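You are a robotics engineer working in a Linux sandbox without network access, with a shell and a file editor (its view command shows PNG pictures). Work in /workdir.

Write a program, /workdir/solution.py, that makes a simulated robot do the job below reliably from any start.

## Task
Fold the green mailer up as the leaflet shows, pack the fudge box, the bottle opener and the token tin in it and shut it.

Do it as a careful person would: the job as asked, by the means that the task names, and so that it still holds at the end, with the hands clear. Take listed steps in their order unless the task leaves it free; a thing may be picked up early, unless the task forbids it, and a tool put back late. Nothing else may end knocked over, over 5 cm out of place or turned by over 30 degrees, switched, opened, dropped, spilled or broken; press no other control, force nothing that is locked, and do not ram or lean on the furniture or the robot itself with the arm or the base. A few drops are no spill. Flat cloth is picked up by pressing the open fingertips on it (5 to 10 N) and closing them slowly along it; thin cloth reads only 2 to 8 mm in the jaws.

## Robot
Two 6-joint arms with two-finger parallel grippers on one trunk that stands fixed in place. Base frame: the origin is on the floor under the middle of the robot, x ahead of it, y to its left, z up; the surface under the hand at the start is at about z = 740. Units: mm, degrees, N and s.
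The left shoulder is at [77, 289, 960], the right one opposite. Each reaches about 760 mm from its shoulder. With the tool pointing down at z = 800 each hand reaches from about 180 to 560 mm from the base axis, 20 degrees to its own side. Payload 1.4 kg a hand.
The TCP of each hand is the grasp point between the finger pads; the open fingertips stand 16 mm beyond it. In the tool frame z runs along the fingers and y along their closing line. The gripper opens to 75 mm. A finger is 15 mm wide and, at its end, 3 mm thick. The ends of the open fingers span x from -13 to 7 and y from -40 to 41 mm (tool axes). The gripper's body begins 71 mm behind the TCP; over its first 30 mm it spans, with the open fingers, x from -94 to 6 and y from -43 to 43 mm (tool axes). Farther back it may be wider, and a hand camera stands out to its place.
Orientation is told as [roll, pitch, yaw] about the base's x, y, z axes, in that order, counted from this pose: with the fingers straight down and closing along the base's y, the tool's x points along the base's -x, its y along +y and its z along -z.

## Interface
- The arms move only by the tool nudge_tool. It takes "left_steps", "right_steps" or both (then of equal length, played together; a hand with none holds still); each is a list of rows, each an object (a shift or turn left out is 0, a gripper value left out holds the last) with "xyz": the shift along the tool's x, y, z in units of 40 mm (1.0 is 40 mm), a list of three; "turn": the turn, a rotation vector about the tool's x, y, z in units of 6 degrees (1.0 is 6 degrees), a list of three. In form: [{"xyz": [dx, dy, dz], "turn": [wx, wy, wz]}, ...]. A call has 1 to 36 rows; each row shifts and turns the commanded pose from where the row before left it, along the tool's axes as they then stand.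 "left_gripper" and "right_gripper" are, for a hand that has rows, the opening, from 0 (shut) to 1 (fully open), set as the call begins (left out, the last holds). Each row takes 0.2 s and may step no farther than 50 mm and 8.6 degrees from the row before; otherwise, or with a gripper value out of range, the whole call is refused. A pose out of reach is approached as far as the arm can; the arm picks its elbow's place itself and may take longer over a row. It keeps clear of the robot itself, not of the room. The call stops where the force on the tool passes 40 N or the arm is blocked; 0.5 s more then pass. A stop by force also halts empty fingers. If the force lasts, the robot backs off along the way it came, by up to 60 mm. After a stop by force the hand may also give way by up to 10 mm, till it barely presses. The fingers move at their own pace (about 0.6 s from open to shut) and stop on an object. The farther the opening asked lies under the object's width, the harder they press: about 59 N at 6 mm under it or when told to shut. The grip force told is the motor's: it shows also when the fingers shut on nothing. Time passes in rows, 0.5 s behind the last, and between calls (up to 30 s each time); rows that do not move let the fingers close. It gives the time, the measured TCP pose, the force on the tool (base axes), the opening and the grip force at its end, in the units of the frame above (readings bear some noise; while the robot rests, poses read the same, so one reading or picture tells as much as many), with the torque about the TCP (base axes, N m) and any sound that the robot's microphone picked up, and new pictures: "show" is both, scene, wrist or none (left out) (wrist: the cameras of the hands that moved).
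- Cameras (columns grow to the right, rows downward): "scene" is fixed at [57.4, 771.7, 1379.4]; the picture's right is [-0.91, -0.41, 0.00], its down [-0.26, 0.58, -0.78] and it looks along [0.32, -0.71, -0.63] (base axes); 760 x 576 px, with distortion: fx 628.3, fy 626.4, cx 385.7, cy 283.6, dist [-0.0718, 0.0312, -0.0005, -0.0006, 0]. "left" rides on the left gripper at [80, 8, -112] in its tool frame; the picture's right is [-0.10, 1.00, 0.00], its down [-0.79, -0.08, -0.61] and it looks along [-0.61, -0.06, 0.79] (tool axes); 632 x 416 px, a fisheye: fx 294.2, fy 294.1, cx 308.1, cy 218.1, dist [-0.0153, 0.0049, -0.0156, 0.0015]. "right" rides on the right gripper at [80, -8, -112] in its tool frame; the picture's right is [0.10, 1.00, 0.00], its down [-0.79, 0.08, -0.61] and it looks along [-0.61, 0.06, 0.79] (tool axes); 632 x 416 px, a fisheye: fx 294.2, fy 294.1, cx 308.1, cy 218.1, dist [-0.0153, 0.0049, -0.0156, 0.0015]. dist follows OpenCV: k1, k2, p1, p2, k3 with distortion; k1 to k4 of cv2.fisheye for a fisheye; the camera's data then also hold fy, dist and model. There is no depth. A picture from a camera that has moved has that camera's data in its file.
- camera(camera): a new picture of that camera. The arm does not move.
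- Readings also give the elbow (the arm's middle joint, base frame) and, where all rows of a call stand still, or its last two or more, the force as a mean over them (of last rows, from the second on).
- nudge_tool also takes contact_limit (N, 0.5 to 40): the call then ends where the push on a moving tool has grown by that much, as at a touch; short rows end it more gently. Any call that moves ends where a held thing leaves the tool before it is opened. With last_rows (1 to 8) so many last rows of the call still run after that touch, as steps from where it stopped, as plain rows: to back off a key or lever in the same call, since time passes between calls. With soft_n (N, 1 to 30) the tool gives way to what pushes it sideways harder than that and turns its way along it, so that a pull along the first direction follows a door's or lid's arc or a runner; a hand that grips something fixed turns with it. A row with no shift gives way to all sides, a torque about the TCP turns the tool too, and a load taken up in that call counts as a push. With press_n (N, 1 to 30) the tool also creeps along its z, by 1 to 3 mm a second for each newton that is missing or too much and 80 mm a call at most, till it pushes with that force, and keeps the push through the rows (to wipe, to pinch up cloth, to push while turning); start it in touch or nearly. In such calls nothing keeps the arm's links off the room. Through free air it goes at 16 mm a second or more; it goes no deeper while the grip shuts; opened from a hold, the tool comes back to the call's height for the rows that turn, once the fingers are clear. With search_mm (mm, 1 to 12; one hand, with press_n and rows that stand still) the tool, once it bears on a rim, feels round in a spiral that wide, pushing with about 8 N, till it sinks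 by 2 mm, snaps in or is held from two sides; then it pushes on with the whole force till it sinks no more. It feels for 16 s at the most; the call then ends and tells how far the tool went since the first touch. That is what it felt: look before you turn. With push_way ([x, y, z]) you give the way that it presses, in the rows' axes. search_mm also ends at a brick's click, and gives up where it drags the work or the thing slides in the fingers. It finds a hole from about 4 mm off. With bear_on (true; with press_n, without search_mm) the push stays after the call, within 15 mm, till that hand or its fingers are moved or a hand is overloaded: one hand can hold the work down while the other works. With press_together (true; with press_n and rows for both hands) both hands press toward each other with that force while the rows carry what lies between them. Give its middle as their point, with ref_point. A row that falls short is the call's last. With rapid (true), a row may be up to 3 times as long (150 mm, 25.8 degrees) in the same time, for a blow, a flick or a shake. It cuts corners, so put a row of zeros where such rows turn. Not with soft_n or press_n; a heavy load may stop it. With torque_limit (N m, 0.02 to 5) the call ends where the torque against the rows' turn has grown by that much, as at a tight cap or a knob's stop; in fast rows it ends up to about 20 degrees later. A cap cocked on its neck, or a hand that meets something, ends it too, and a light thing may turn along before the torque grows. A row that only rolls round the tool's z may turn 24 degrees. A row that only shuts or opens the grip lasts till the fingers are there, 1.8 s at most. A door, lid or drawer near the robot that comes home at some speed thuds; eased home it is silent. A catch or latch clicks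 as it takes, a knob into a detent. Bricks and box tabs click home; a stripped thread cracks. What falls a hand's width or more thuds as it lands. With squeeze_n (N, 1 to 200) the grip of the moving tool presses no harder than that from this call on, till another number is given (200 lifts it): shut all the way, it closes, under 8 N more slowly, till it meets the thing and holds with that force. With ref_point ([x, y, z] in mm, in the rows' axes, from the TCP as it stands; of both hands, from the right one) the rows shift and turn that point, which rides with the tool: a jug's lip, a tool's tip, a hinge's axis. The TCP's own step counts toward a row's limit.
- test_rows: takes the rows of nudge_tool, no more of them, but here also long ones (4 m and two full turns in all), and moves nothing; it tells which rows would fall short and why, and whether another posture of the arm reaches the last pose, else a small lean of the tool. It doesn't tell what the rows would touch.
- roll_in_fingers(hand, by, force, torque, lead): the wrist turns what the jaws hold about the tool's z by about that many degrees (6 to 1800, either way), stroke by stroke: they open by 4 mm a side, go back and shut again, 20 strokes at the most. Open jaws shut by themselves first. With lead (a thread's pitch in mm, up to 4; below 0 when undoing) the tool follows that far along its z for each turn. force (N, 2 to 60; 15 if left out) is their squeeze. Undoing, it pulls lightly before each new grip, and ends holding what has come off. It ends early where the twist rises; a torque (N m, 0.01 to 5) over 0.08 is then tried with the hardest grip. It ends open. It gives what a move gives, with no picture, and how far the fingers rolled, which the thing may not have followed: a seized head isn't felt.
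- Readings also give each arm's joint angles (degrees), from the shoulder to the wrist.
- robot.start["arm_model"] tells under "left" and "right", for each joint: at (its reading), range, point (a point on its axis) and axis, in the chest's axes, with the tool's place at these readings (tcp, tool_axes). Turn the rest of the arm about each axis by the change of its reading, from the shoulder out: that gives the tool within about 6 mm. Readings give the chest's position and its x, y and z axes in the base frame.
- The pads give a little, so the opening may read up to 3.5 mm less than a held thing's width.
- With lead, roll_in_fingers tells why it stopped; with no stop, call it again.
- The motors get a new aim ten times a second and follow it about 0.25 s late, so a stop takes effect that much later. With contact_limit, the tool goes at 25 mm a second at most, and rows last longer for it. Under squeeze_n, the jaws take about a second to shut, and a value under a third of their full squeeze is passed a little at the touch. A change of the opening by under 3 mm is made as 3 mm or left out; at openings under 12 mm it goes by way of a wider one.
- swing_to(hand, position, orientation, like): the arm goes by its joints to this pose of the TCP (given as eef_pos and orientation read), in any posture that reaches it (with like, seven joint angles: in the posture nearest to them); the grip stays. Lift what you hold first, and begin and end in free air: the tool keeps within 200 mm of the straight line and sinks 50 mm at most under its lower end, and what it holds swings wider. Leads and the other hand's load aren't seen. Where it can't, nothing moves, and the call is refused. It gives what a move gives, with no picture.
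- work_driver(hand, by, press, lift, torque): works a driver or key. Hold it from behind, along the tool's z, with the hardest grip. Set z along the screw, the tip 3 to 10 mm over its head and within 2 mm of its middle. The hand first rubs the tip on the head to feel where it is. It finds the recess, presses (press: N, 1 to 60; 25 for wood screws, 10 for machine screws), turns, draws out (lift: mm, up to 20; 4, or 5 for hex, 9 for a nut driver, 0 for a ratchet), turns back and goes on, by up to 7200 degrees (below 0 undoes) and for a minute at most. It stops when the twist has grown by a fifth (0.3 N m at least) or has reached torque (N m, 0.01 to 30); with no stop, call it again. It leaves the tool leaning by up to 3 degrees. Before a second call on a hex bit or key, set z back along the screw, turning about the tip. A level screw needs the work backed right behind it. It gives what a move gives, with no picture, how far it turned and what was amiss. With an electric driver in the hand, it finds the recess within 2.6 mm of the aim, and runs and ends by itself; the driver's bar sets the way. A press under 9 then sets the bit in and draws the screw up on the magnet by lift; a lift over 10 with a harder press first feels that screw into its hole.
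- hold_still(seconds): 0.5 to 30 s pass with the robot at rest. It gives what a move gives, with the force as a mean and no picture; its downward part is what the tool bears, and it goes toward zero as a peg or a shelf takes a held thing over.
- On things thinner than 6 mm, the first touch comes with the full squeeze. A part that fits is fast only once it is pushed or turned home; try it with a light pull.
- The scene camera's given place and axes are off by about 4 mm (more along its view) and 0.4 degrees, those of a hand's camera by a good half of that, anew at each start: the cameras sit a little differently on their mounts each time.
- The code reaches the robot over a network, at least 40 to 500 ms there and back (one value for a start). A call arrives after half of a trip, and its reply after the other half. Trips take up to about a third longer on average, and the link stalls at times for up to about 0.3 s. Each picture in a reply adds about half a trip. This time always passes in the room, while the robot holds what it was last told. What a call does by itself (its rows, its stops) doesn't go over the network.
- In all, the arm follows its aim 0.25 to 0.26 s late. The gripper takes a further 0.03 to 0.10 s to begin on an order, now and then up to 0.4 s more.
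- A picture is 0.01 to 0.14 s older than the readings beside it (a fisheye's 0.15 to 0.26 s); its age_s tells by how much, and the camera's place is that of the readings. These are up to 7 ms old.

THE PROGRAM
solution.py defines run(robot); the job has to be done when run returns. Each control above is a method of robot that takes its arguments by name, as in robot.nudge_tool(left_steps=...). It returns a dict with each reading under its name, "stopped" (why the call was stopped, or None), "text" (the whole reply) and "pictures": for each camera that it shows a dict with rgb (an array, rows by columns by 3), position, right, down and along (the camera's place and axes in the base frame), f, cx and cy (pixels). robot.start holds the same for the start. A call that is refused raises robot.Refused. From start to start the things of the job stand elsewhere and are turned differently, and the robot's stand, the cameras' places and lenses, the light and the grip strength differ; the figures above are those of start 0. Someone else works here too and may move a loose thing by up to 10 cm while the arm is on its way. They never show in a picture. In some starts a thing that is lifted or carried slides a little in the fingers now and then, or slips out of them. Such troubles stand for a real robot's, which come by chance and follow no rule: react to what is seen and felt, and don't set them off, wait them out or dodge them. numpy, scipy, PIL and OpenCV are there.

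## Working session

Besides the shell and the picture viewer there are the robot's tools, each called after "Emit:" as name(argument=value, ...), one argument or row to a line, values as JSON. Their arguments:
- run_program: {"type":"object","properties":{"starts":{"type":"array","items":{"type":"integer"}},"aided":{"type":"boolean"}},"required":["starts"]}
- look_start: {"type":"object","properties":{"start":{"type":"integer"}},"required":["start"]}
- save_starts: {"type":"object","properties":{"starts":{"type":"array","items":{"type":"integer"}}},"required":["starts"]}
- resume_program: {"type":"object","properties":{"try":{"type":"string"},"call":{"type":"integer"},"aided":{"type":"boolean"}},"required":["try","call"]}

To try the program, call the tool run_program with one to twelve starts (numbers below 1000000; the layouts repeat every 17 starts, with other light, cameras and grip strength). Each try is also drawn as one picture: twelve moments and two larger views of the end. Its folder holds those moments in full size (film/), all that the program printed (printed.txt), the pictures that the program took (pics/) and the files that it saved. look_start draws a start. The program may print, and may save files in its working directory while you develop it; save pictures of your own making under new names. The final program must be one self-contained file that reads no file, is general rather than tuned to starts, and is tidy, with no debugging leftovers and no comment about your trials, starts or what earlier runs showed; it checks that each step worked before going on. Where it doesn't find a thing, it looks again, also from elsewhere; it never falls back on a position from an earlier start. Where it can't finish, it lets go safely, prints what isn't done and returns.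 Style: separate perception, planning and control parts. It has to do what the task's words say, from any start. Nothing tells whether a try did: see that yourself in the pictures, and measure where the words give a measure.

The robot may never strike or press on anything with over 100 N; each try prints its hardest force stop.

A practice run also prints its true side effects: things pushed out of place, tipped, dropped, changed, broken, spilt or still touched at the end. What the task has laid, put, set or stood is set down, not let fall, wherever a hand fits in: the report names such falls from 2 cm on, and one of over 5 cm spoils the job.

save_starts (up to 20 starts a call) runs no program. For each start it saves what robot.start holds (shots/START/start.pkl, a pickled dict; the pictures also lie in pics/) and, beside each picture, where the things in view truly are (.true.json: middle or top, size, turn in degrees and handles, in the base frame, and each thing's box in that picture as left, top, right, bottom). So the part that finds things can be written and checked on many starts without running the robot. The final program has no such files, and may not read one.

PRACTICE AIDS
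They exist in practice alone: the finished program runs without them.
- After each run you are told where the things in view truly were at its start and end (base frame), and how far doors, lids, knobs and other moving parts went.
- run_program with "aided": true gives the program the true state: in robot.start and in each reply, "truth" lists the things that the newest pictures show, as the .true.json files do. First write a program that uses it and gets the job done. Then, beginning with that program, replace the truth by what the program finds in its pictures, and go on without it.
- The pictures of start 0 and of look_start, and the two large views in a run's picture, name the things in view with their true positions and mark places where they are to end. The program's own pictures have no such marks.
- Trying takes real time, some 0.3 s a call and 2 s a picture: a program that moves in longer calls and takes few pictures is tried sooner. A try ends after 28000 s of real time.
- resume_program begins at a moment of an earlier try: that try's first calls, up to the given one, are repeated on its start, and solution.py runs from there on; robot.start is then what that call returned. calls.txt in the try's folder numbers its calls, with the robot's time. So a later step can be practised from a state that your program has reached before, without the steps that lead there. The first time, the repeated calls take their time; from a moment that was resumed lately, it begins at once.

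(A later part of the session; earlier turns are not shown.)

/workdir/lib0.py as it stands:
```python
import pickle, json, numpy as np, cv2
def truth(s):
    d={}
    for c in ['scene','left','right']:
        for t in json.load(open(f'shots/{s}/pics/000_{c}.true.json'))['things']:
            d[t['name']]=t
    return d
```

View /workdir/pics/m0.png

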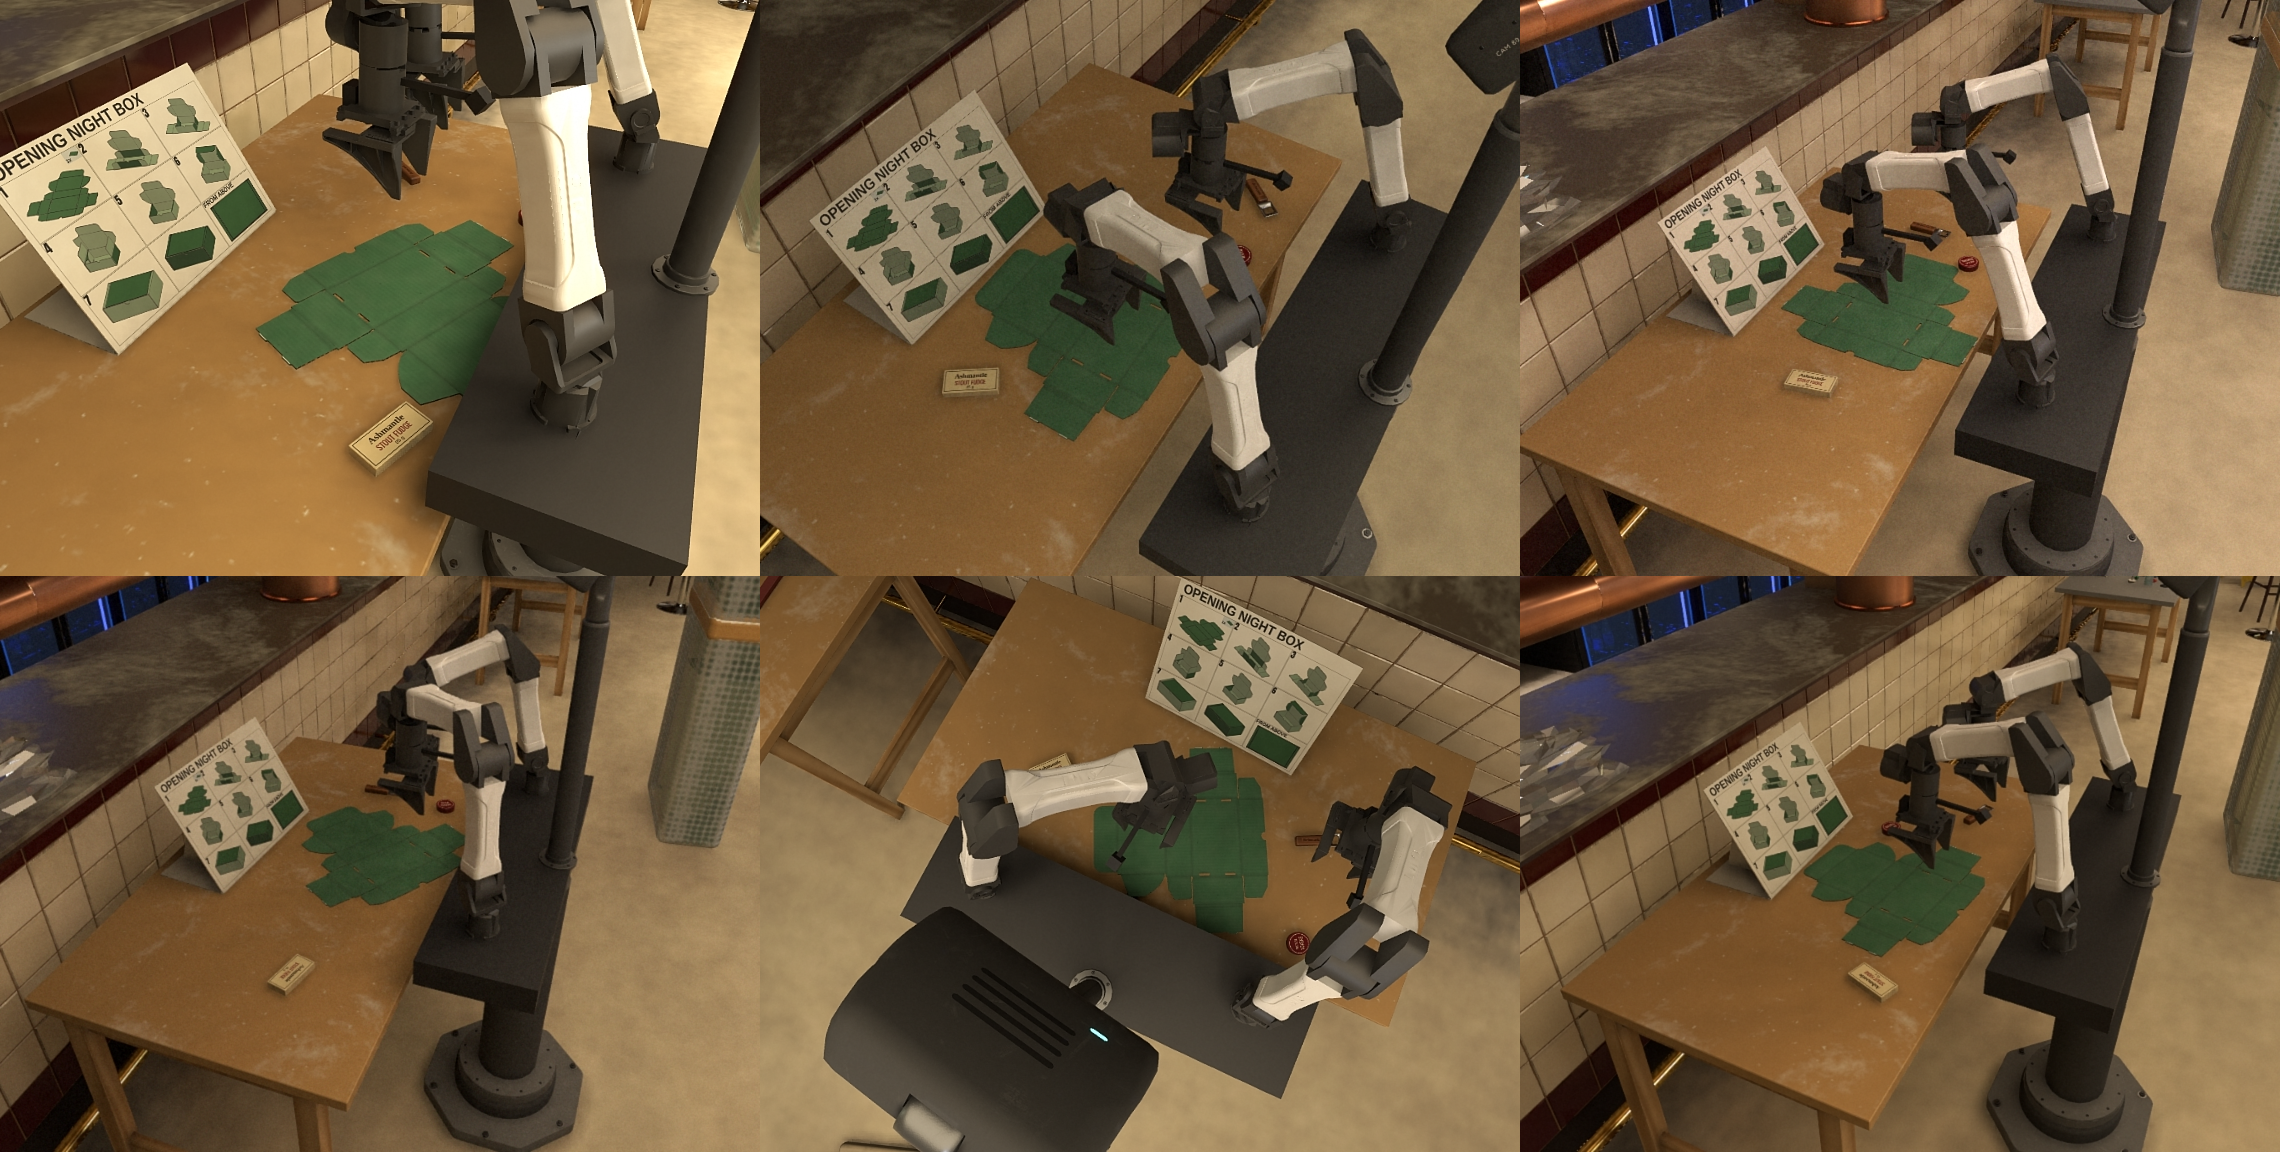

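View /workdir/pics/m1.png

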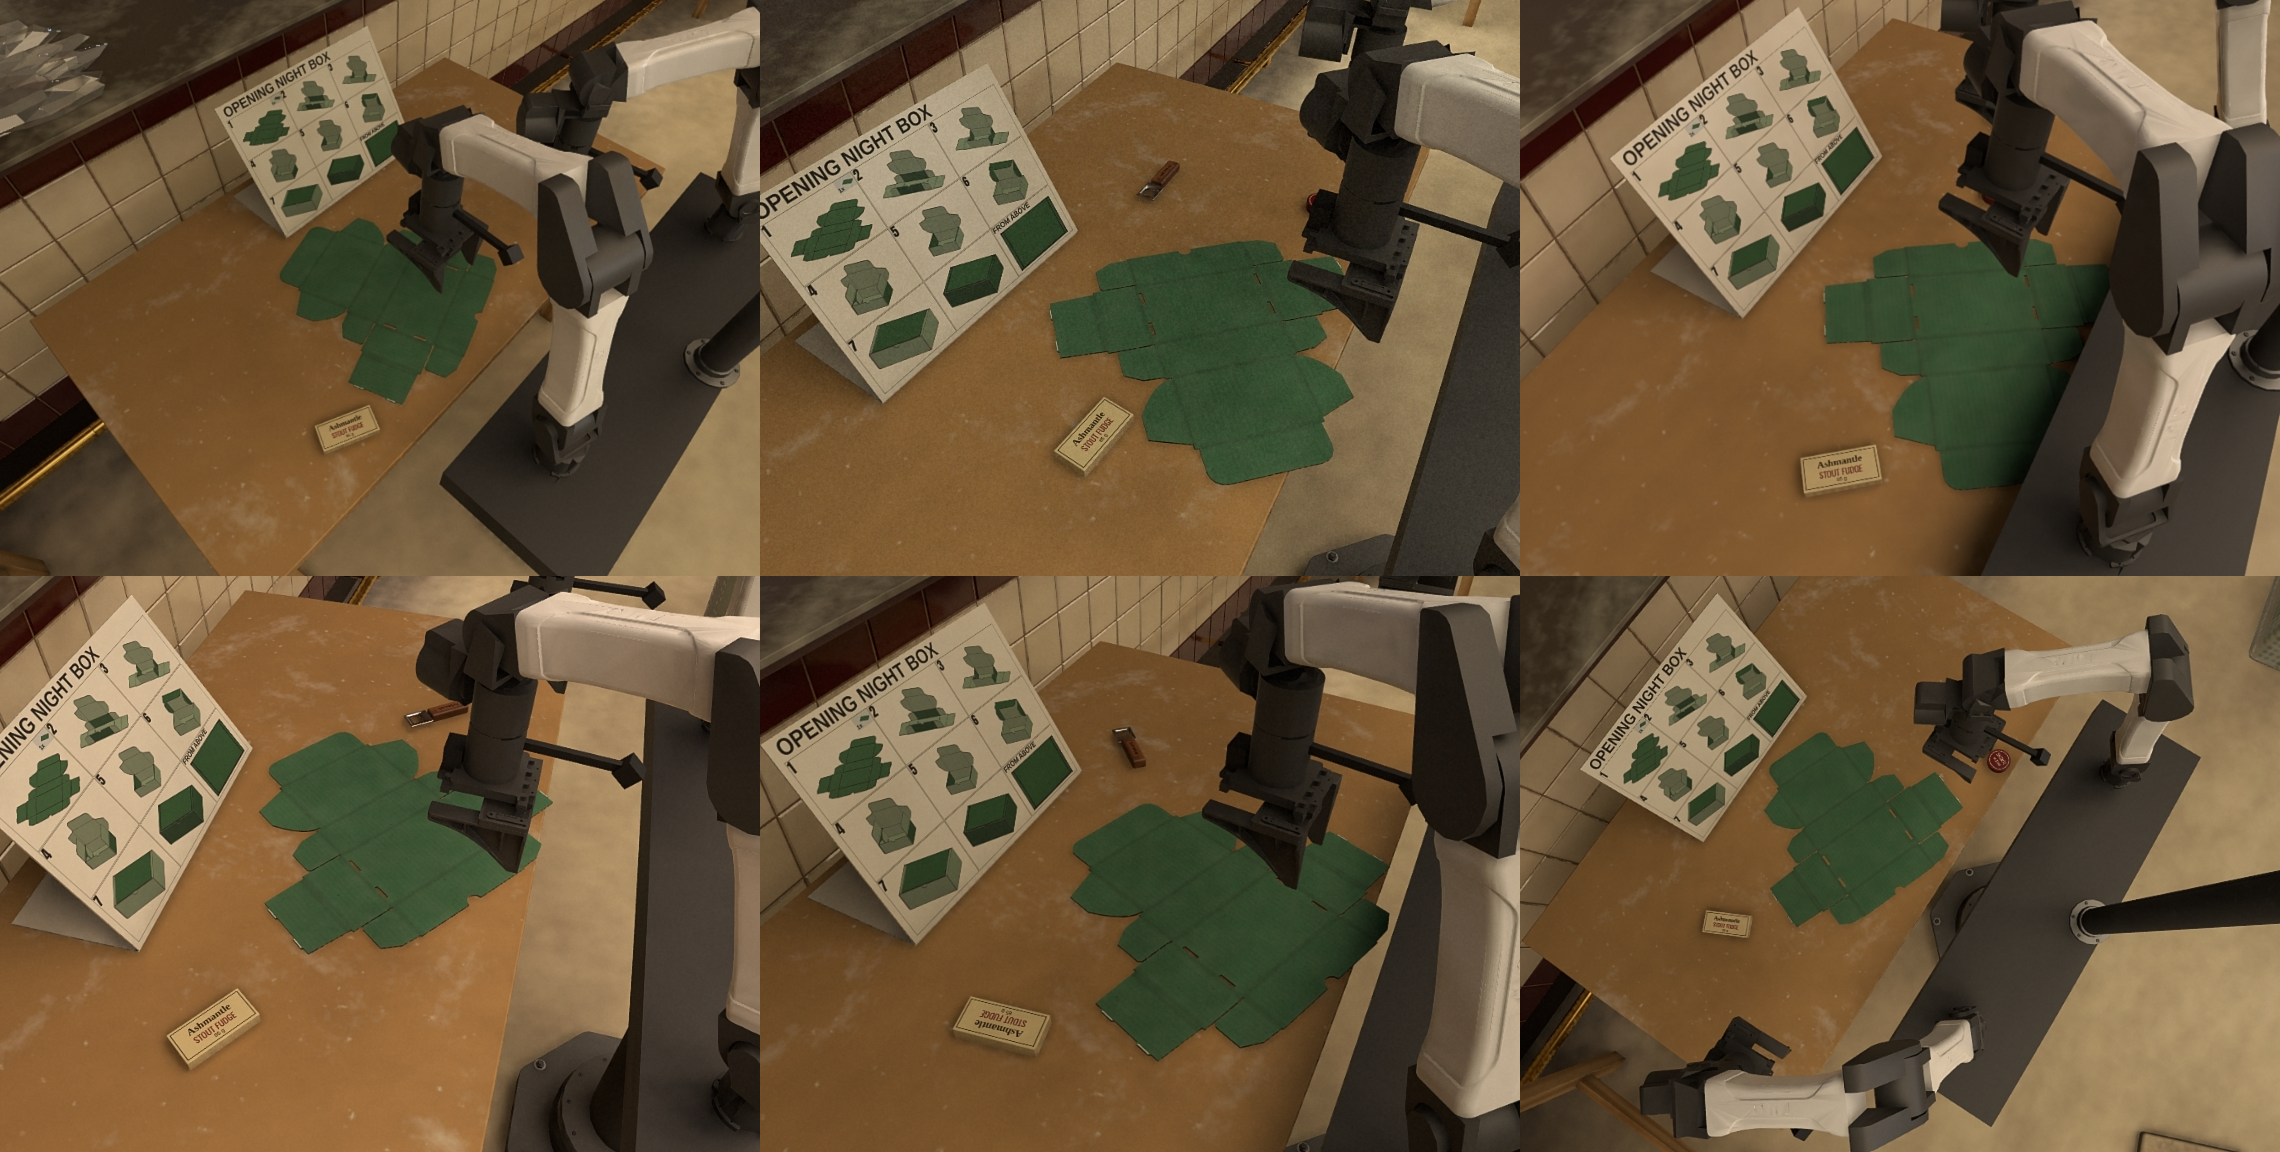

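```bash
cd /workdir; python3 -c "
from lib0 import *
# all parts in mailer frame
import collections
acc=collections.defaultdict(list)
for s in range(17):
    d=truth(s)
    m=d['green mailer']; c=np.array(m['centre']); a=np.radians(m['yaw'])
    R=np.array([[np.cos(a),-np.sin(a),0],[np.sin(a),np.cos(a),0],[0,0,1]])
    for k,t in d.items():
        if 'moves' in t:
            acc[k].append(np.r_[R.T@(np.array(t['centre'])-c),R.T@(np.array(t['pivot'])-c),R.T@np.array(t['axis']),R.T@(np.array(t.get('handles',[c])[0])-c),t['shut_open']])
np.set_printoptions(precision=1,suppress=True,linewidth=200)
for k,v in acc.items(): print(k.ljust(34),len(v),np.mean(v,0))
for s in range(17):
    st=pickle.load(open(f'shots/{s}/start.pkl','rb'))
    print(s,st['left_eef_pos'],st['right_eef_pos'],st['chest position'],st['pictures']['scene']['position'],st['pictures']['scene']['f'],st['pictures']['left']['f'],st['pictures']['left']['rgb'].shape, st['arm_model']['left']['point'][0])
"
python3 -c "
import cv2
im=cv2.imread('/workdir/shots/0/pics/000_scene.png')[50:370,0:290]
cv2.imwrite('/workdir/pics/a.png',cv2.resize(im,None,fx=4,fy=4,interpolation=cv2.INTER_CUBIC))"
```

```text
green mailer left front ear        17 [-121.3  -89.4    0.   -95.   -91.3    0.    -0.     1.     0.  -142.   -85.4    0.    90.     0. ]
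green mailer left inner wall       13 [-199.2   -0.2    0.  -168.2   -0.2    0.     0.     1.     0.  -222.5   -0.4    0.    90.     0. ]
green mailer left wall top         14 [-165.    -0.3    0.  -161.3   -0.3    0.    -0.     1.     0.     0.     0.     0.    90.     0. ]
green mailer left outer wall       15 [-130.2   -0.2    0.   -98.6   -0.1    0.    -0.     1.     0.     0.     0.     0.    90.     0. ]
green mailer back wall             15 [-0.1 90.5  0.  -0.2 58.9  0.   1.   0.   0.   0.   0.   0.  90.   0. ]
green mailer right back ear        11 [121.1  89.    0.   94.7  91.1   0.   -0.   -1.    0.  141.6  85.1   0.   90.    0. ]
green mailer right outer wall      13 [130.   -0.1   0.   98.2   0.    0.    0.   -1.    0.    0.    0.    0.   90.    0. ]
green mailer lid                   8 [ -0.4 179.2   0.   -0.3 122.    0.    1.    0.    0.    0.    0.    0.   90.    0. ]
green mailer right lid wing        9 [110.  180.3   0.   86.6 177.9   0.    0.   -1.    0.  132.5 192.2   0.   90.    0. ]
green mailer right wall top        13 [164.8  -0.1   0.  161.2  -0.1   0.    0.   -1.    0.    0.    0.    0.   90.    0. ]
green mailer front wall            16 [ -0.1 -90.4   0.   -0.1 -59.2   0.   -1.   -0.    0.    0.    0.    0.   90.    0. ]
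green mailer right front ear       12 [121.1 -89.2   0.   94.8 -91.4   0.    0.   -1.    0.  141.9 -85.2   0.   90.    0. ]
green mailer right inner wall      11 [199.    0.2   0.  168.    0.2   0.    0.   -1.    0.  222.2   0.3   0.   90.    0. ]
green mailer left back ear         12 [-121.3   88.9    0.   -95.1   91.     0.    -0.     1.     0.  -142.2   85.1    0.    90.     0. ]
green mailer tuck flap             4 [ -1.  264.6   0.   -0.9 236.7   0.    1.    0.    0.   -1.2 284.4   0.   90.    0. ]
green mailer left lid wing         4 [-111.   179.8    0.   -87.5  177.4    0.    -0.     1.     0.  -133.3  191.8    0.    90.     0. ]
0 [320.1, 101.3, 978.0] [358.9, -161.5, 952.6] [0.1, 0.0, 960.0] [  57.4  771.7 1379.4] 628.3 294.2 (416, 632, 3) [60.0, 300.0, -40.9]
1 [352.5, 174.9, 952.3] [315.1, -104.2, 952.1] [0.0, -0.1, 959.9] [ -17.7  709.  1891.9] 722.8 294.2 (416, 632, 3) [60.0, 300.0, -40.9]
2 [380.5, 208.5, 952.9] [353.9, -173.4, 952.5] [-0.0, -0.1, 960.1] [-116.  1256.6 1771.4] 722.8 294.2 (416, 632, 3) [60.0, 300.0, -40.9]
3 [252.7, 103.3, 1010.4] [304.8, -133.5, 950.8] [-0.0, -0.0, 960.0] [-132.1 1407.7 1823.4] 722.8 294.2 (416, 632, 3) [60.0, 300.0, -40.9]
4 [272.2, 27.3, 953.4] [372.1, -333.2, 952.1] [-0.0, 0.1, 959.9] [  80.5  -61.3 1813.9] 458.9 294.2 (416, 632, 3) [60.0, 300.0, -40.9]
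5 [344.3, 238.8, 951.1] [325.5, -77.3, 952.0] [0.1, 0.1, 960.0] [-129.2 1401.6 1787.7] 722.8 294.2 (416, 632, 3) [60.0, 300.0, -40.9]
6 [339.5, 203.4, 951.5] [270.1, -44.2, 951.7] [-0.1, 0.3, 960.1] [  74.8  636.1 1613.3] 520.2 294.2 (416, 632, 3) [60.0, 300.0, -40.9]
7 [261.0, 84.5, 986.9] [334.9, -207.5, 951.3] [0.0, -0.0, 959.9] [ 239.7  614.6 1484.9] 685.0 294.2 (416, 632, 3) [60.0, 300.0, -40.9]
8 [259.4, 85.4, 1006.2] [358.0, -164.9, 951.8] [-0.1, -0.1, 960.1] [ 153.5  573.5 1559.3] 638.1 294.2 (416, 632, 3) [60.0, 300.0, -40.9]
9 [322.3, 94.9, 950.6] [309.5, -243.2, 950.2] [0.1, -0.0, 959.8] [ 324.6  658.9 1525.2] 722.8 294.2 (416, 632, 3) [60.0, 300.0, -40.9]
10 [266.7, 49.8, 953.5] [235.8, -492.5, 993.1] [-0.1, 0.1, 960.1] [ 175.4  613.  1451.2] 722.8 294.2 (416, 632, 3) [60.0, 300.0, -40.9]
11 [309.9, 537.3, 951.8] [306.1, -126.8, 952.2] [0.0, -0.1, 960.1] [ 238.9  233.4 1832.3] 495.5 294.2 (416, 632, 3) [60.0, 300.0, -40.9]
12 [269.5, 49.3, 951.7] [340.9, -252.2, 1000.7] [0.0, 0.0, 960.2] [-218.5 1105.9 2003.6] 722.8 294.2 (416, 632, 3) [60.0, 300.0, -40.9]
13 [327.4, 271.1, 950.3] [271.8, -20.3, 951.3] [-0.1, 0.0, 959.9] [ 134.3 1197.7 1555.1] 722.8 294.2 (416, 632, 3) [60.0, 300.0, -40.9]
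14 [263.6, 460.5, 1004.8] [347.8, -185.2, 952.0] [0.1, 0.0, 959.9] [ -288.5 -1265.9  1866.6] 722.8 294.2 (416, 632, 3) [60.0, 300.0, -40.9]
15 [298.0, 148.8, 1001.5] [309.9, -119.9, 998.3] [0.0, 0.1, 960.0] [  -0.6  819.8 1374. ] 708.8 294.2 (416, 632, 3) [60.0, 300.0, -40.9]
16 [258.8, 82.2, 991.3] [322.7, -523.3, 952.1] [-0.1, -0.0, 959.9] [ 228.  -614.3 1663.2] 679.8 294.2 (416, 632, 3) [60.0, 300.0, -40.9]
```

View /workdir/pics/a.png

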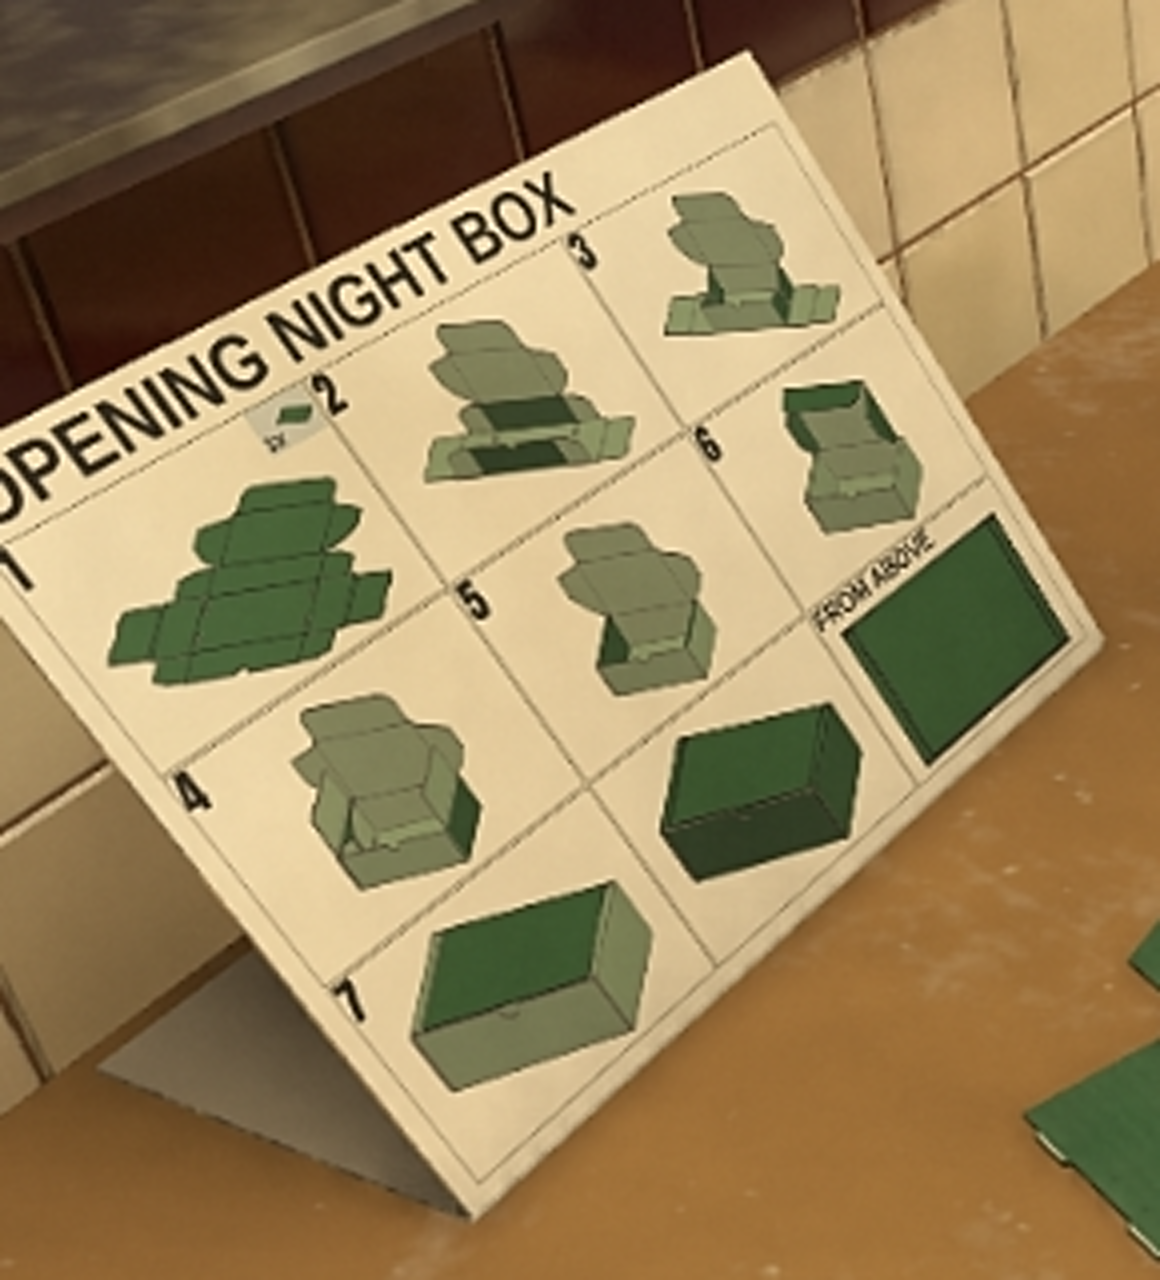

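```bash
cd /workdir; pip list 2>/dev/null | head -50; python3 --version; which gcc g++
cat > cam.py <<'E'
import numpy as np, cv2
def project(p, P):
    P=np.asarray(P,float); R=np.array([p['right'],p['down'],p['along']])
    q=(P-np.asarray(p['position']))@R.T
    k=p['dist']
    if p['model']=='fisheye':
        r=np.hypot(q[...,0],q[...,1])+1e-9; th=np.arctan2(r,q[...,2]); t2=th*th
        d=th*(1+t2*(k[0]+t2*(k[1]+t2*(k[2]+t2*k[3]))))
        u,v=q[...,0]/r*d,q[...,1]/r*d
        ok=th<1.35
    else:
        x,y=q[...,0]/q[...,2],q[...,1]/q[...,2]; r2=x*x+y*y
        g=1+r2*(k[0]+r2*(k[1]+r2*k[4]))
        u=x*g+2*k[2]*x*y+k[3]*(r2+2*x*x); v=y*g+k[2]*(r2+2*y*y)+2*k[3]*x*y
        ok=(q[...,2]>0)&(r2<1.6)
    return np.stack([u*p['f']+p['cx'],v*p['fy']+p['cy']],-1),ok
def ortho(p,pts):
    uv,ok=project(p,pts); uv=uv.astype(np.float32); uv[~ok]=-10
    return cv2.remap(p['rgb'],uv[...,0],uv[...,1],cv2.INTER_CUBIC)
E
python3 -c "
from lib0 import *
from cam import *
ims=[]
for s in range(17):
    st=pickle.load(open(f'shots/{s}/start.pkl','rb'))
    X,Y=np.meshgrid(np.arange(1100,0,-3.),np.arange(750,-750,-3.),indexing='ij')
    im=ortho(st['pictures']['scene'],np.stack([X,Y,0*X+740],-1))[...,::-1].copy()
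    for x in range(0,1100,200): cv2.line(im,(0,(1100-x)//3),(500,(1100-x)//3),(255,255,255),1)
    for y in range(-600,750,300): cv2.line(im,((750-y)//3,0),((750-y)//3,400),(255,255,255),1)
    cv2.putText(im,str(s),(5,25),0,1,(0,255,255),2)
    ims.append(im)
while len(ims)<20: ims.append(ims[0]*0)
cv2.imwrite('pics/a.png',np.vstack([np.hstack(ims[i*4:i*4+4]) for i in range(5)]))
"
```

```text
Python 3.13.15which: no gcc in (/usr/local/sbin:/usr/local/bin:/usr/sbin:/usr/bin:/sbin:/bin)
which: no g++ in (/usr/local/sbin:/usr/local/bin:/usr/sbin:/usr/bin:/sbin:/bin)
```

View /workdir/pics/a.png

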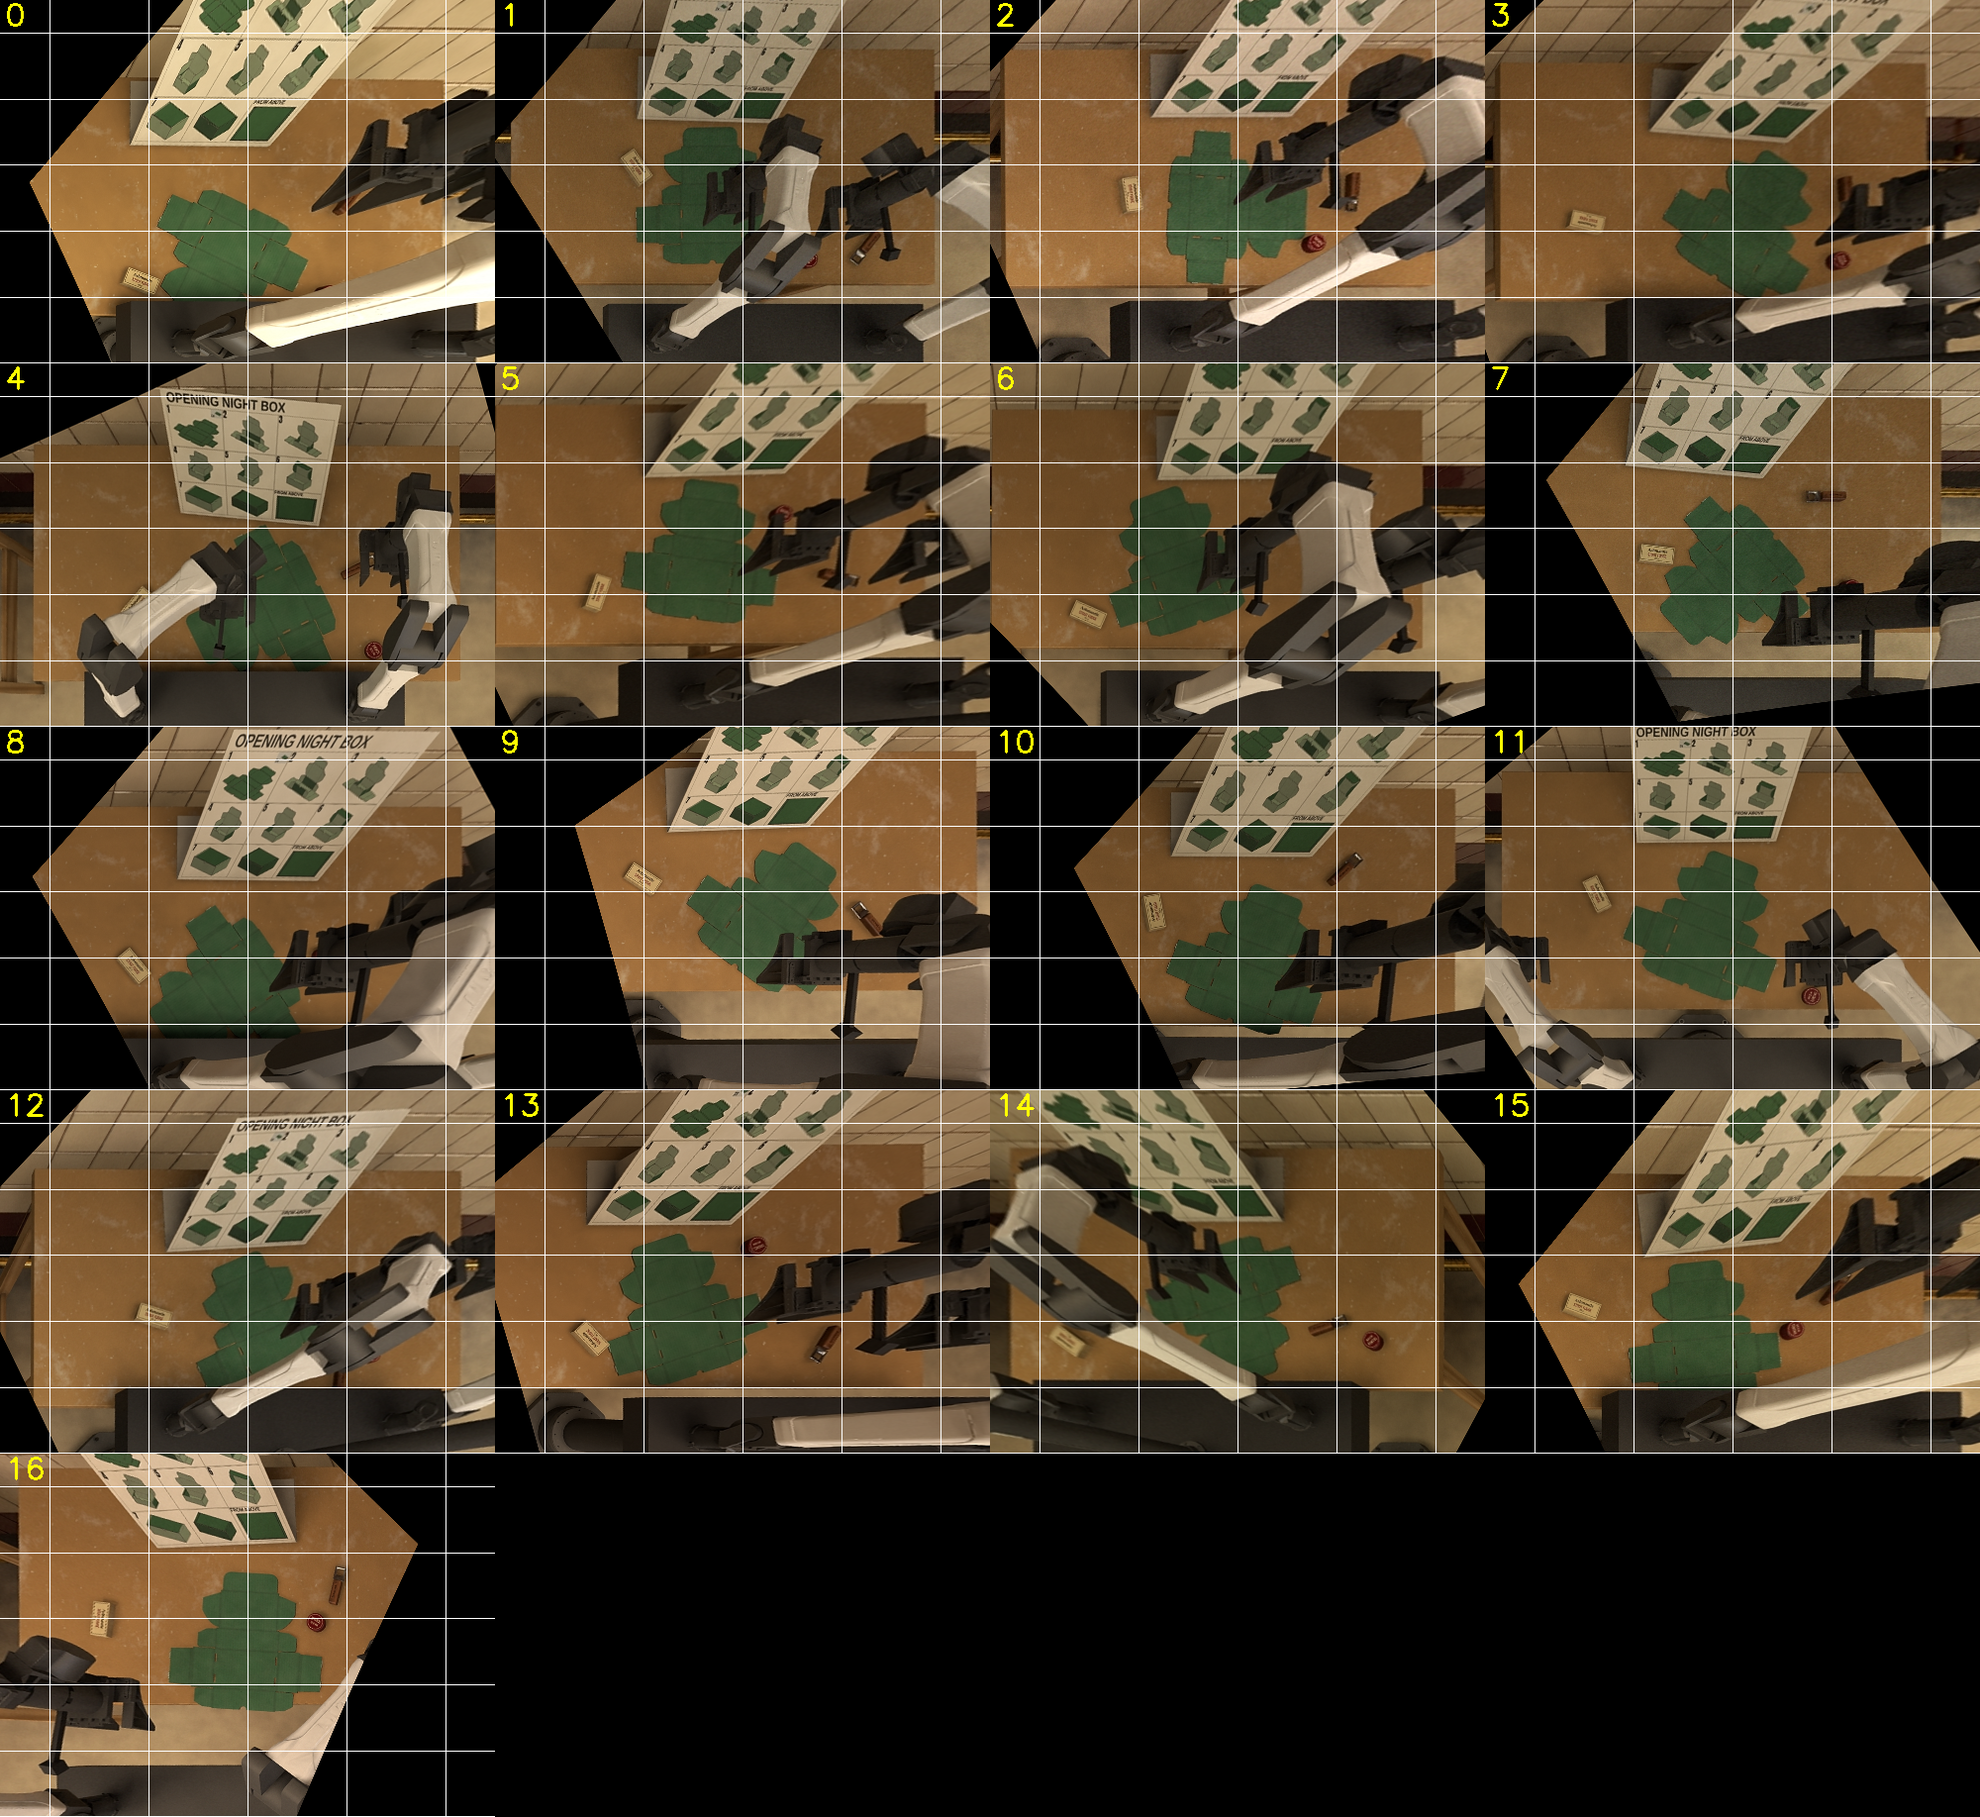

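```bash
mkdir -p /workdir/x; cd /workdir; cat > x/kin.py <<'E'
import numpy as np
from scipy.spatial.transform import Rotation as Rot
DOWN=np.diag([-1.,1.,-1.])
def rpy2R(o): return Rot.from_euler('xyz',o,degrees=True).as_matrix()@DOWN
def R2rpy(R): return Rot.from_matrix(R@DOWN).as_euler('xyz',degrees=True)
def rv(v): return Rot.from_rotvec(np.radians(v)).as_matrix()
def logR(R): return np.degrees(Rot.from_matrix(R).as_rotvec())
class Kin:
    def __init__(s,m,chest=(0,0,960)):
        s.idx=[0,1,3,4,5,6]
        s.at=np.array(m['at'])[s.idx]; s.lim=np.array(m['range'])[s.idx]
        s.pt=np.array(m['point'])[s.idx]+chest; s.ax=np.array(m['axis'])[s.idx]; s.ax/=np.linalg.norm(s.ax,axis=1)[:,None]
        s.tcp=np.array(m['tcp'])+chest; U,_,V=np.linalg.svd(np.array(m['tool_axes']).T); s.R=U@V
    def fk(s,q,full=False):
        R=np.eye(3); t=np.zeros(3); P=[];A=[]
        for i in range(6):
            P.append(R@s.pt[i]+t); A.append(R@s.ax[i])
            Q=rv(s.ax[i]*(q[i]-s.at[i])); t=t+R@(s.pt[i]-Q@s.pt[i]); R=R@Q
        p=R@s.tcp+t; Rt=R@s.R
        return (p,Rt,np.array(P),np.array(A)) if full else (p,Rt)
    def ik(s,p,R,q0=None,it=60):
        q=s.at.copy() if q0 is None else np.array(q0,float)
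        for _ in range(it):
            a,B,P,A=s.fk(q,True)
            e=np.r_[p-a,np.radians(logR(R@B.T))*200]
            if np.abs(e).max()<.05: break
            J=np.vstack([np.cross(A,a-P).T,A.T*200])
            d=np.degrees(J.T@np.linalg.solve(J@J.T+25*np.eye(6),e)); d*=min(1,25/np.abs(d).max())
            q=np.clip(q+d,s.lim[:,0],s.lim[:,1])
        return q,np.linalg.norm(e)
E
cat > x/e1.py <<'E'
def rows_to(p0,R0,p1,R1,n):
    out=[];p,R=p0,R0;w=logR(R0.T@R1)
    for i in range(1,n+1):
        pn=p0+(p1-p0)*i/n;Rn=R0@rv(w*i/n)
        out.append({'xyz':list(R.T@(pn-p)/40),'turn':list(logR(R.T@Rn)/6)});p,R=pn,Rn
    return out
def run(robot):
    r=robot.start
    print([k for k in dir(robot) if not k.startswith('_')])
    def pose(r,h): return np.array(r[h+'_eef_pos']),rpy2R(r[h+'_orientation'])
    cmd={h:pose(r,h) for h in('left','right')}
    def go(h,p,o,n=None,**k):
        p=np.array(p,float);R=rpy2R(o)
        n=n or int(max(1,np.linalg.norm(p-cmd[h][0])/30,np.linalg.norm(logR(R@cmd[h][1].T))/7))+1
        r=robot.nudge_tool(**{h+'_steps':rows_to(*cmd[h],p,R,n)},**k);cmd[h]=(p,R)
        print(h,'cmd',p,o,'got',r.get(h+'_eef_pos'),r.get(h+'_orientation'),r.get(h+'_wrist_force'),r['t'],r['stopped'])
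        return r
    r=go('right',[380,-300,950],[0,0,0])
    print(r['text']);print(list(r.keys()))
    r=go('left',[400,200,900],[0,0,0],show='both')
    print(r['text']);print(r.get('truth'))
    for i in range(3): r=go('left',[400,200,900],[0,0,0])
    for i in range(4): r=go('left',[400+2*(i+1),200,900],[0,0,0])
    for i in range(4): r=go('left',[408,200,900+2*(i+1)],[0,0,0])
    r=go('left',[400,200,830],[0,0,0],show='wrist')
    r=go('left',[400,200,830],[0,-30,0],show='wrist')
    r=go('left',[400,200,830],[0,25,0],show='wrist')
    r=go('left',[400,80,830],[0,0,0],show='wrist',left_gripper=0)
    r=go('right',[400,-120,860],[0,0,90],show='both')
    r=go('right',[400,-100,820],[30,0,90],show='both')
    r=go('left',[400,80,830],[0,0,-90],show='both',left_gripper=1)
    robot.camera(camera='right')
    r=go('left',[400,80,830],[0,0,-45],show='both',left_gripper=1)
    robot.camera(camera='right')
    print(robot.test_rows(left_steps=[{'xyz':[-10,0,0]}])['text'])
E
cat x/kin.py x/e1.py > solution.py
```

```text
(no output)
```

Emit:
run_program(
  starts=[1],
  aided=true,
)

```text
start 1: the program ran to its end; ended at 30 s after 24 calls; force stops 0; side effects: none; picture: runs/002_start1/film.png
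truly, at the start (base frame, mm): green mailer middle [428.0, 87.0, 741.0], turned -89.0 degrees; fudge box middle [593.0, 320.0, 748.0], turned -144.0 degrees; green mailer inside top [432.0, 87.0, 743.0], turned -89.0 degrees; bottle opener middle [352.0, -376.0, 748.0], turned 141.0 degrees; token tin middle [316.0, -199.0, 748.0], turned 134.0 degrees; green mailer left front ear middle [336.0, 206.0, 741.0], turned to -0.0 degrees (shut 90.0, open 0.0); green mailer right front ear middle [341.0, -36.0, 741.0], turned to -0.0 degrees (shut 90.0, open 0.0); green mailer left outer wall middle [425.0, 217.0, 741.0], turned to -0.0 degrees (shut 90.0, open 0.0); green mailer front wall middle [338.0, 85.0, 741.0], turned to 0.0 degrees (shut 90.0, open 0.0); green mailer left wall top middle [425.0, 252.0, 741.0], turned to 0.0 degrees (shut 90.0, open 0.0); green mailer right inner wall middle [432.0, -112.0, 741.0], turned to 0.0 degrees (shut 90.0, open 0.0); green mailer right wall top middle [431.0, -78.0, 741.0], turned to 0.0 degrees (shut 90.0, open 0.0); green mailer right outer wall middle [430.0, -43.0, 741.0], turned to -0.0 degrees (shut 90.0, open 0.0); green mailer left inner wall middle [424.0, 286.0, 741.0], turned to 0.0 degrees (shut 90.0, open 0.0); green mailer left back ear middle [515.0, 210.0, 741.0], turned to 0.0 degrees (shut 90.0, open 0.0); green mailer back wall middle [518.0, 89.0, 741.0], turned to -0.0 degrees (shut 90.0, open 0.0)
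truly, at the end (base frame, mm): green mailer middle [428.0, 87.0, 741.0], turned -89.0 degrees; fudge box middle [593.0, 320.0, 748.0], turned -144.0 degrees; green mailer inside top [432.0, 87.0, 743.0], turned -89.0 degrees; bottle opener middle [352.0, -376.0, 748.0], turned 141.0 degrees; token tin middle [316.0, -199.0, 748.0], turned 134.0 degrees; green mailer right inner wall middle [432.0, -112.0, 741.0], turned to 0.0 degrees (shut 90.0, open 0.0); green mailer right wall top middle [431.0, -78.0, 741.0], turned to 0.0 degrees (shut 90.0, open 0.0); green mailer front wall middle [338.0, 85.0, 741.0], turned to 0.0 degrees (shut 90.0, open 0.0); green mailer right outer wall middle [430.0, -43.0, 741.0], turned to -0.0 degrees (shut 90.0, open 0.0); green mailer right front ear middle [341.0, -36.0, 741.0], turned to -0.0 degrees (shut 90.0, open 0.0); green mailer back wall middle [518.0, 89.0, 741.0], turned to -0.0 degrees (shut 90.0, open 0.0); green mailer right back ear middle [519.0, -32.0, 741.0], turned to 0.0 degrees (shut 90.0, open 0.0); green mailer left front ear middle [336.0, 206.0, 741.0], turned to -0.0 degrees (shut 90.0, open 0.0); green mailer left outer wall middle [425.0, 217.0, 741.0], turned to -0.0 degrees (shut 90.0, open 0.0); green mailer left wall top middle [425.0, 252.0, 741.0], turned to 0.0 degrees (shut 90.0, open 0.0); green mailer left back ear middle [515.0, 210.0, 741.0], turned to 0.0 degrees (shut 90.0, open 0.0)
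truly, parts that move: green mailer left front ear turns from 90 (shut) to 0 (open) degrees: -0 at the start, -0 to -0 on the way, -0 at the end; green mailer right front ear turns from 90 (shut) to 0 (open) degrees: -0 at the start, -0 to -0 on the way, -0 at the end; green mailer left outer wall turns from 90 (shut) to 0 (open) degrees: -0 at the start, -0 to -0 on the way, -0 at the end; green mailer front wall turns from 90 (shut) to 0 (open) degrees: 0 at the start, 0 to 0 on the way, 0 at the end; green mailer left wall top turns from 90 (shut) to 0 (open) degrees: 0 at the start, 0 to 0 on the way, 0 at the end; green mailer right inner wall turns from 90 (shut) to 0 (open) degrees: 0 at the start, 0 to 0 on the way, 0 at the end; green mailer right wall top turns from 90 (shut) to 0 (open) degrees: 0 at the start, 0 to 0 on the way, 0 at the end; green mailer right outer wall turns from 90 (shut) to 0 (open) degrees: -0 at the start, -0 to -0 on the way, -0 at the end
axis': [-1.0, -0.02, 0.0], 'pivot': [431.0, -81.0, 741.0], 'now': 0.0, 'shut_open': [90.0, 0.0]}, {'name': 'green mailer lid', 'centre': [607.0, 90.0, 741.0], 'moves': 'turns', 'axis': [0.02, -1.0, 0.0], 'pivot': [550.0, 89.0, 741.0], 'now': -0.0, 'shut_open': [90.0, 0.0]}]
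left cmd [400. 200. 900.] [0, 0, 0] got [393.6, 199.1, 901.6] [-0.3, 0.5, 0.1] [-6.7, 1.1, -0.9] 4.3 None
left cmd [400. 200. 900.] [0, 0, 0] got [393.7, 199.1, 901.6] [-0.4, 0.5, 0.1] [-7.5, 0.4, -0.5] 5.3 None
left cmd [400. 200. 900.] [0, 0, 0] got [393.8, 199.2, 901.6] [-0.4, 0.5, 0.2] [-7.1, 0.9, -1.6] 6.3 None
left cmd [402. 200. 900.] [0, 0, 0] got [395.7, 198.8, 902.5] [-0.4, 0.3, 0.1] [-8.7, 1.2, -0.6] 7.2 None
left cmd [404. 200. 900.] [0, 0, 0] got [399.1, 198.0, 902.7] [-0.5, 0.0, 0.1] [-7.4, 1.8, -1.3] 8.2 None
left cmd [406. 200. 900.] [0, 0, 0] got [401.5, 197.4, 902.4] [-0.5, -0.2, 0.1] [-7.8, 1.0, -1.8] 9.2 None
left cmd [408. 200. 900.] [0, 0, 0] got [405.3, 196.9, 903.0] [-0.6, -0.6, 0.0] [-8.0, 1.6, -1.3] 10.2 None
left cmd [408. 200. 902.] [0, 0, 0] got [404.9, 196.9, 904.2] [-0.6, -0.4, 0.0] [-7.2, 1.7, -2.0] 11.2 None
left cmd [408. 200. 904.] [0, 0, 0] got [404.3, 197.2, 904.5] [-0.5, -0.3, 0.0] [-7.6, 1.3, -1.7] 12.2 None
left cmd [408. 200. 906.] [0, 0, 0] got [405.6, 196.7, 907.6] [-0.6, -0.5, 0.0] [-7.4, 1.8, -1.7] 13.2 None
left cmd [408. 200. 908.] [0, 0, 0] got [405.6, 198.0, 909.0] [-0.6, -0.3, 0.0] [-7.9, 1.7, -1.6] 14.2 None
left cmd [400. 200. 830.] [0, 0, 0] got [397.6, 198.3, 839.9] [-0.4, 0.5, -0.2] [0.1, 0.2, 1.7] 15.3 None
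left cmd [400. 200. 830.] [0, -30, 0] got [389.4, 203.0, 822.4] [0.3, -26.0, -0.6] [3.5, -0.4, -0.8] 17.0 None
left cmd [400. 200. 830.] [0, 25, 0] got [409.5, 197.7, 827.7] [0.4, 20.9, 0.3] [-7.0, 0.2, 0.3] 19.2 None
left cmd [400.  80. 830.] [0, 0, 0] got [395.0, 80.0, 822.9] [-0.1, 2.3, -1.0] [8.0, -4.4, -0.5] 20.9 None
right cmd [ 400. -120.  860.] [0, 0, 90] got [391.6, -124.4, 862.6] [1.0, 0.3, 87.6] [-5.5, -3.7, -1.4] 24.2 None
right cmd [ 400. -100.  820.] [30, 0, 90] got [401.6, -102.1, 830.5] [22.3, 0.1, 90.1] [-9.7, -3.8, 0.3] 25.9 None
left cmd [400.  80. 830.] [0, 0, -90] got [395.0, 84.2, 822.7] [-0.1, 1.5, -16.2] [-4.2, 2.7, -2.1] 27.7 None
left cmd [400.  80. 830.] [0, 0, -45] got [395.4, 79.1, 822.8] [1.2, 1.3, 25.5] [6.7, -4.1, -1.4] 30.0 None
left hand would fall short: row 1 (row 1: joint 4 at its end (1 is at the shoulder); short by 257.0 mm and 0.0 degrees; no clear posture reaches the last pose from here)
```

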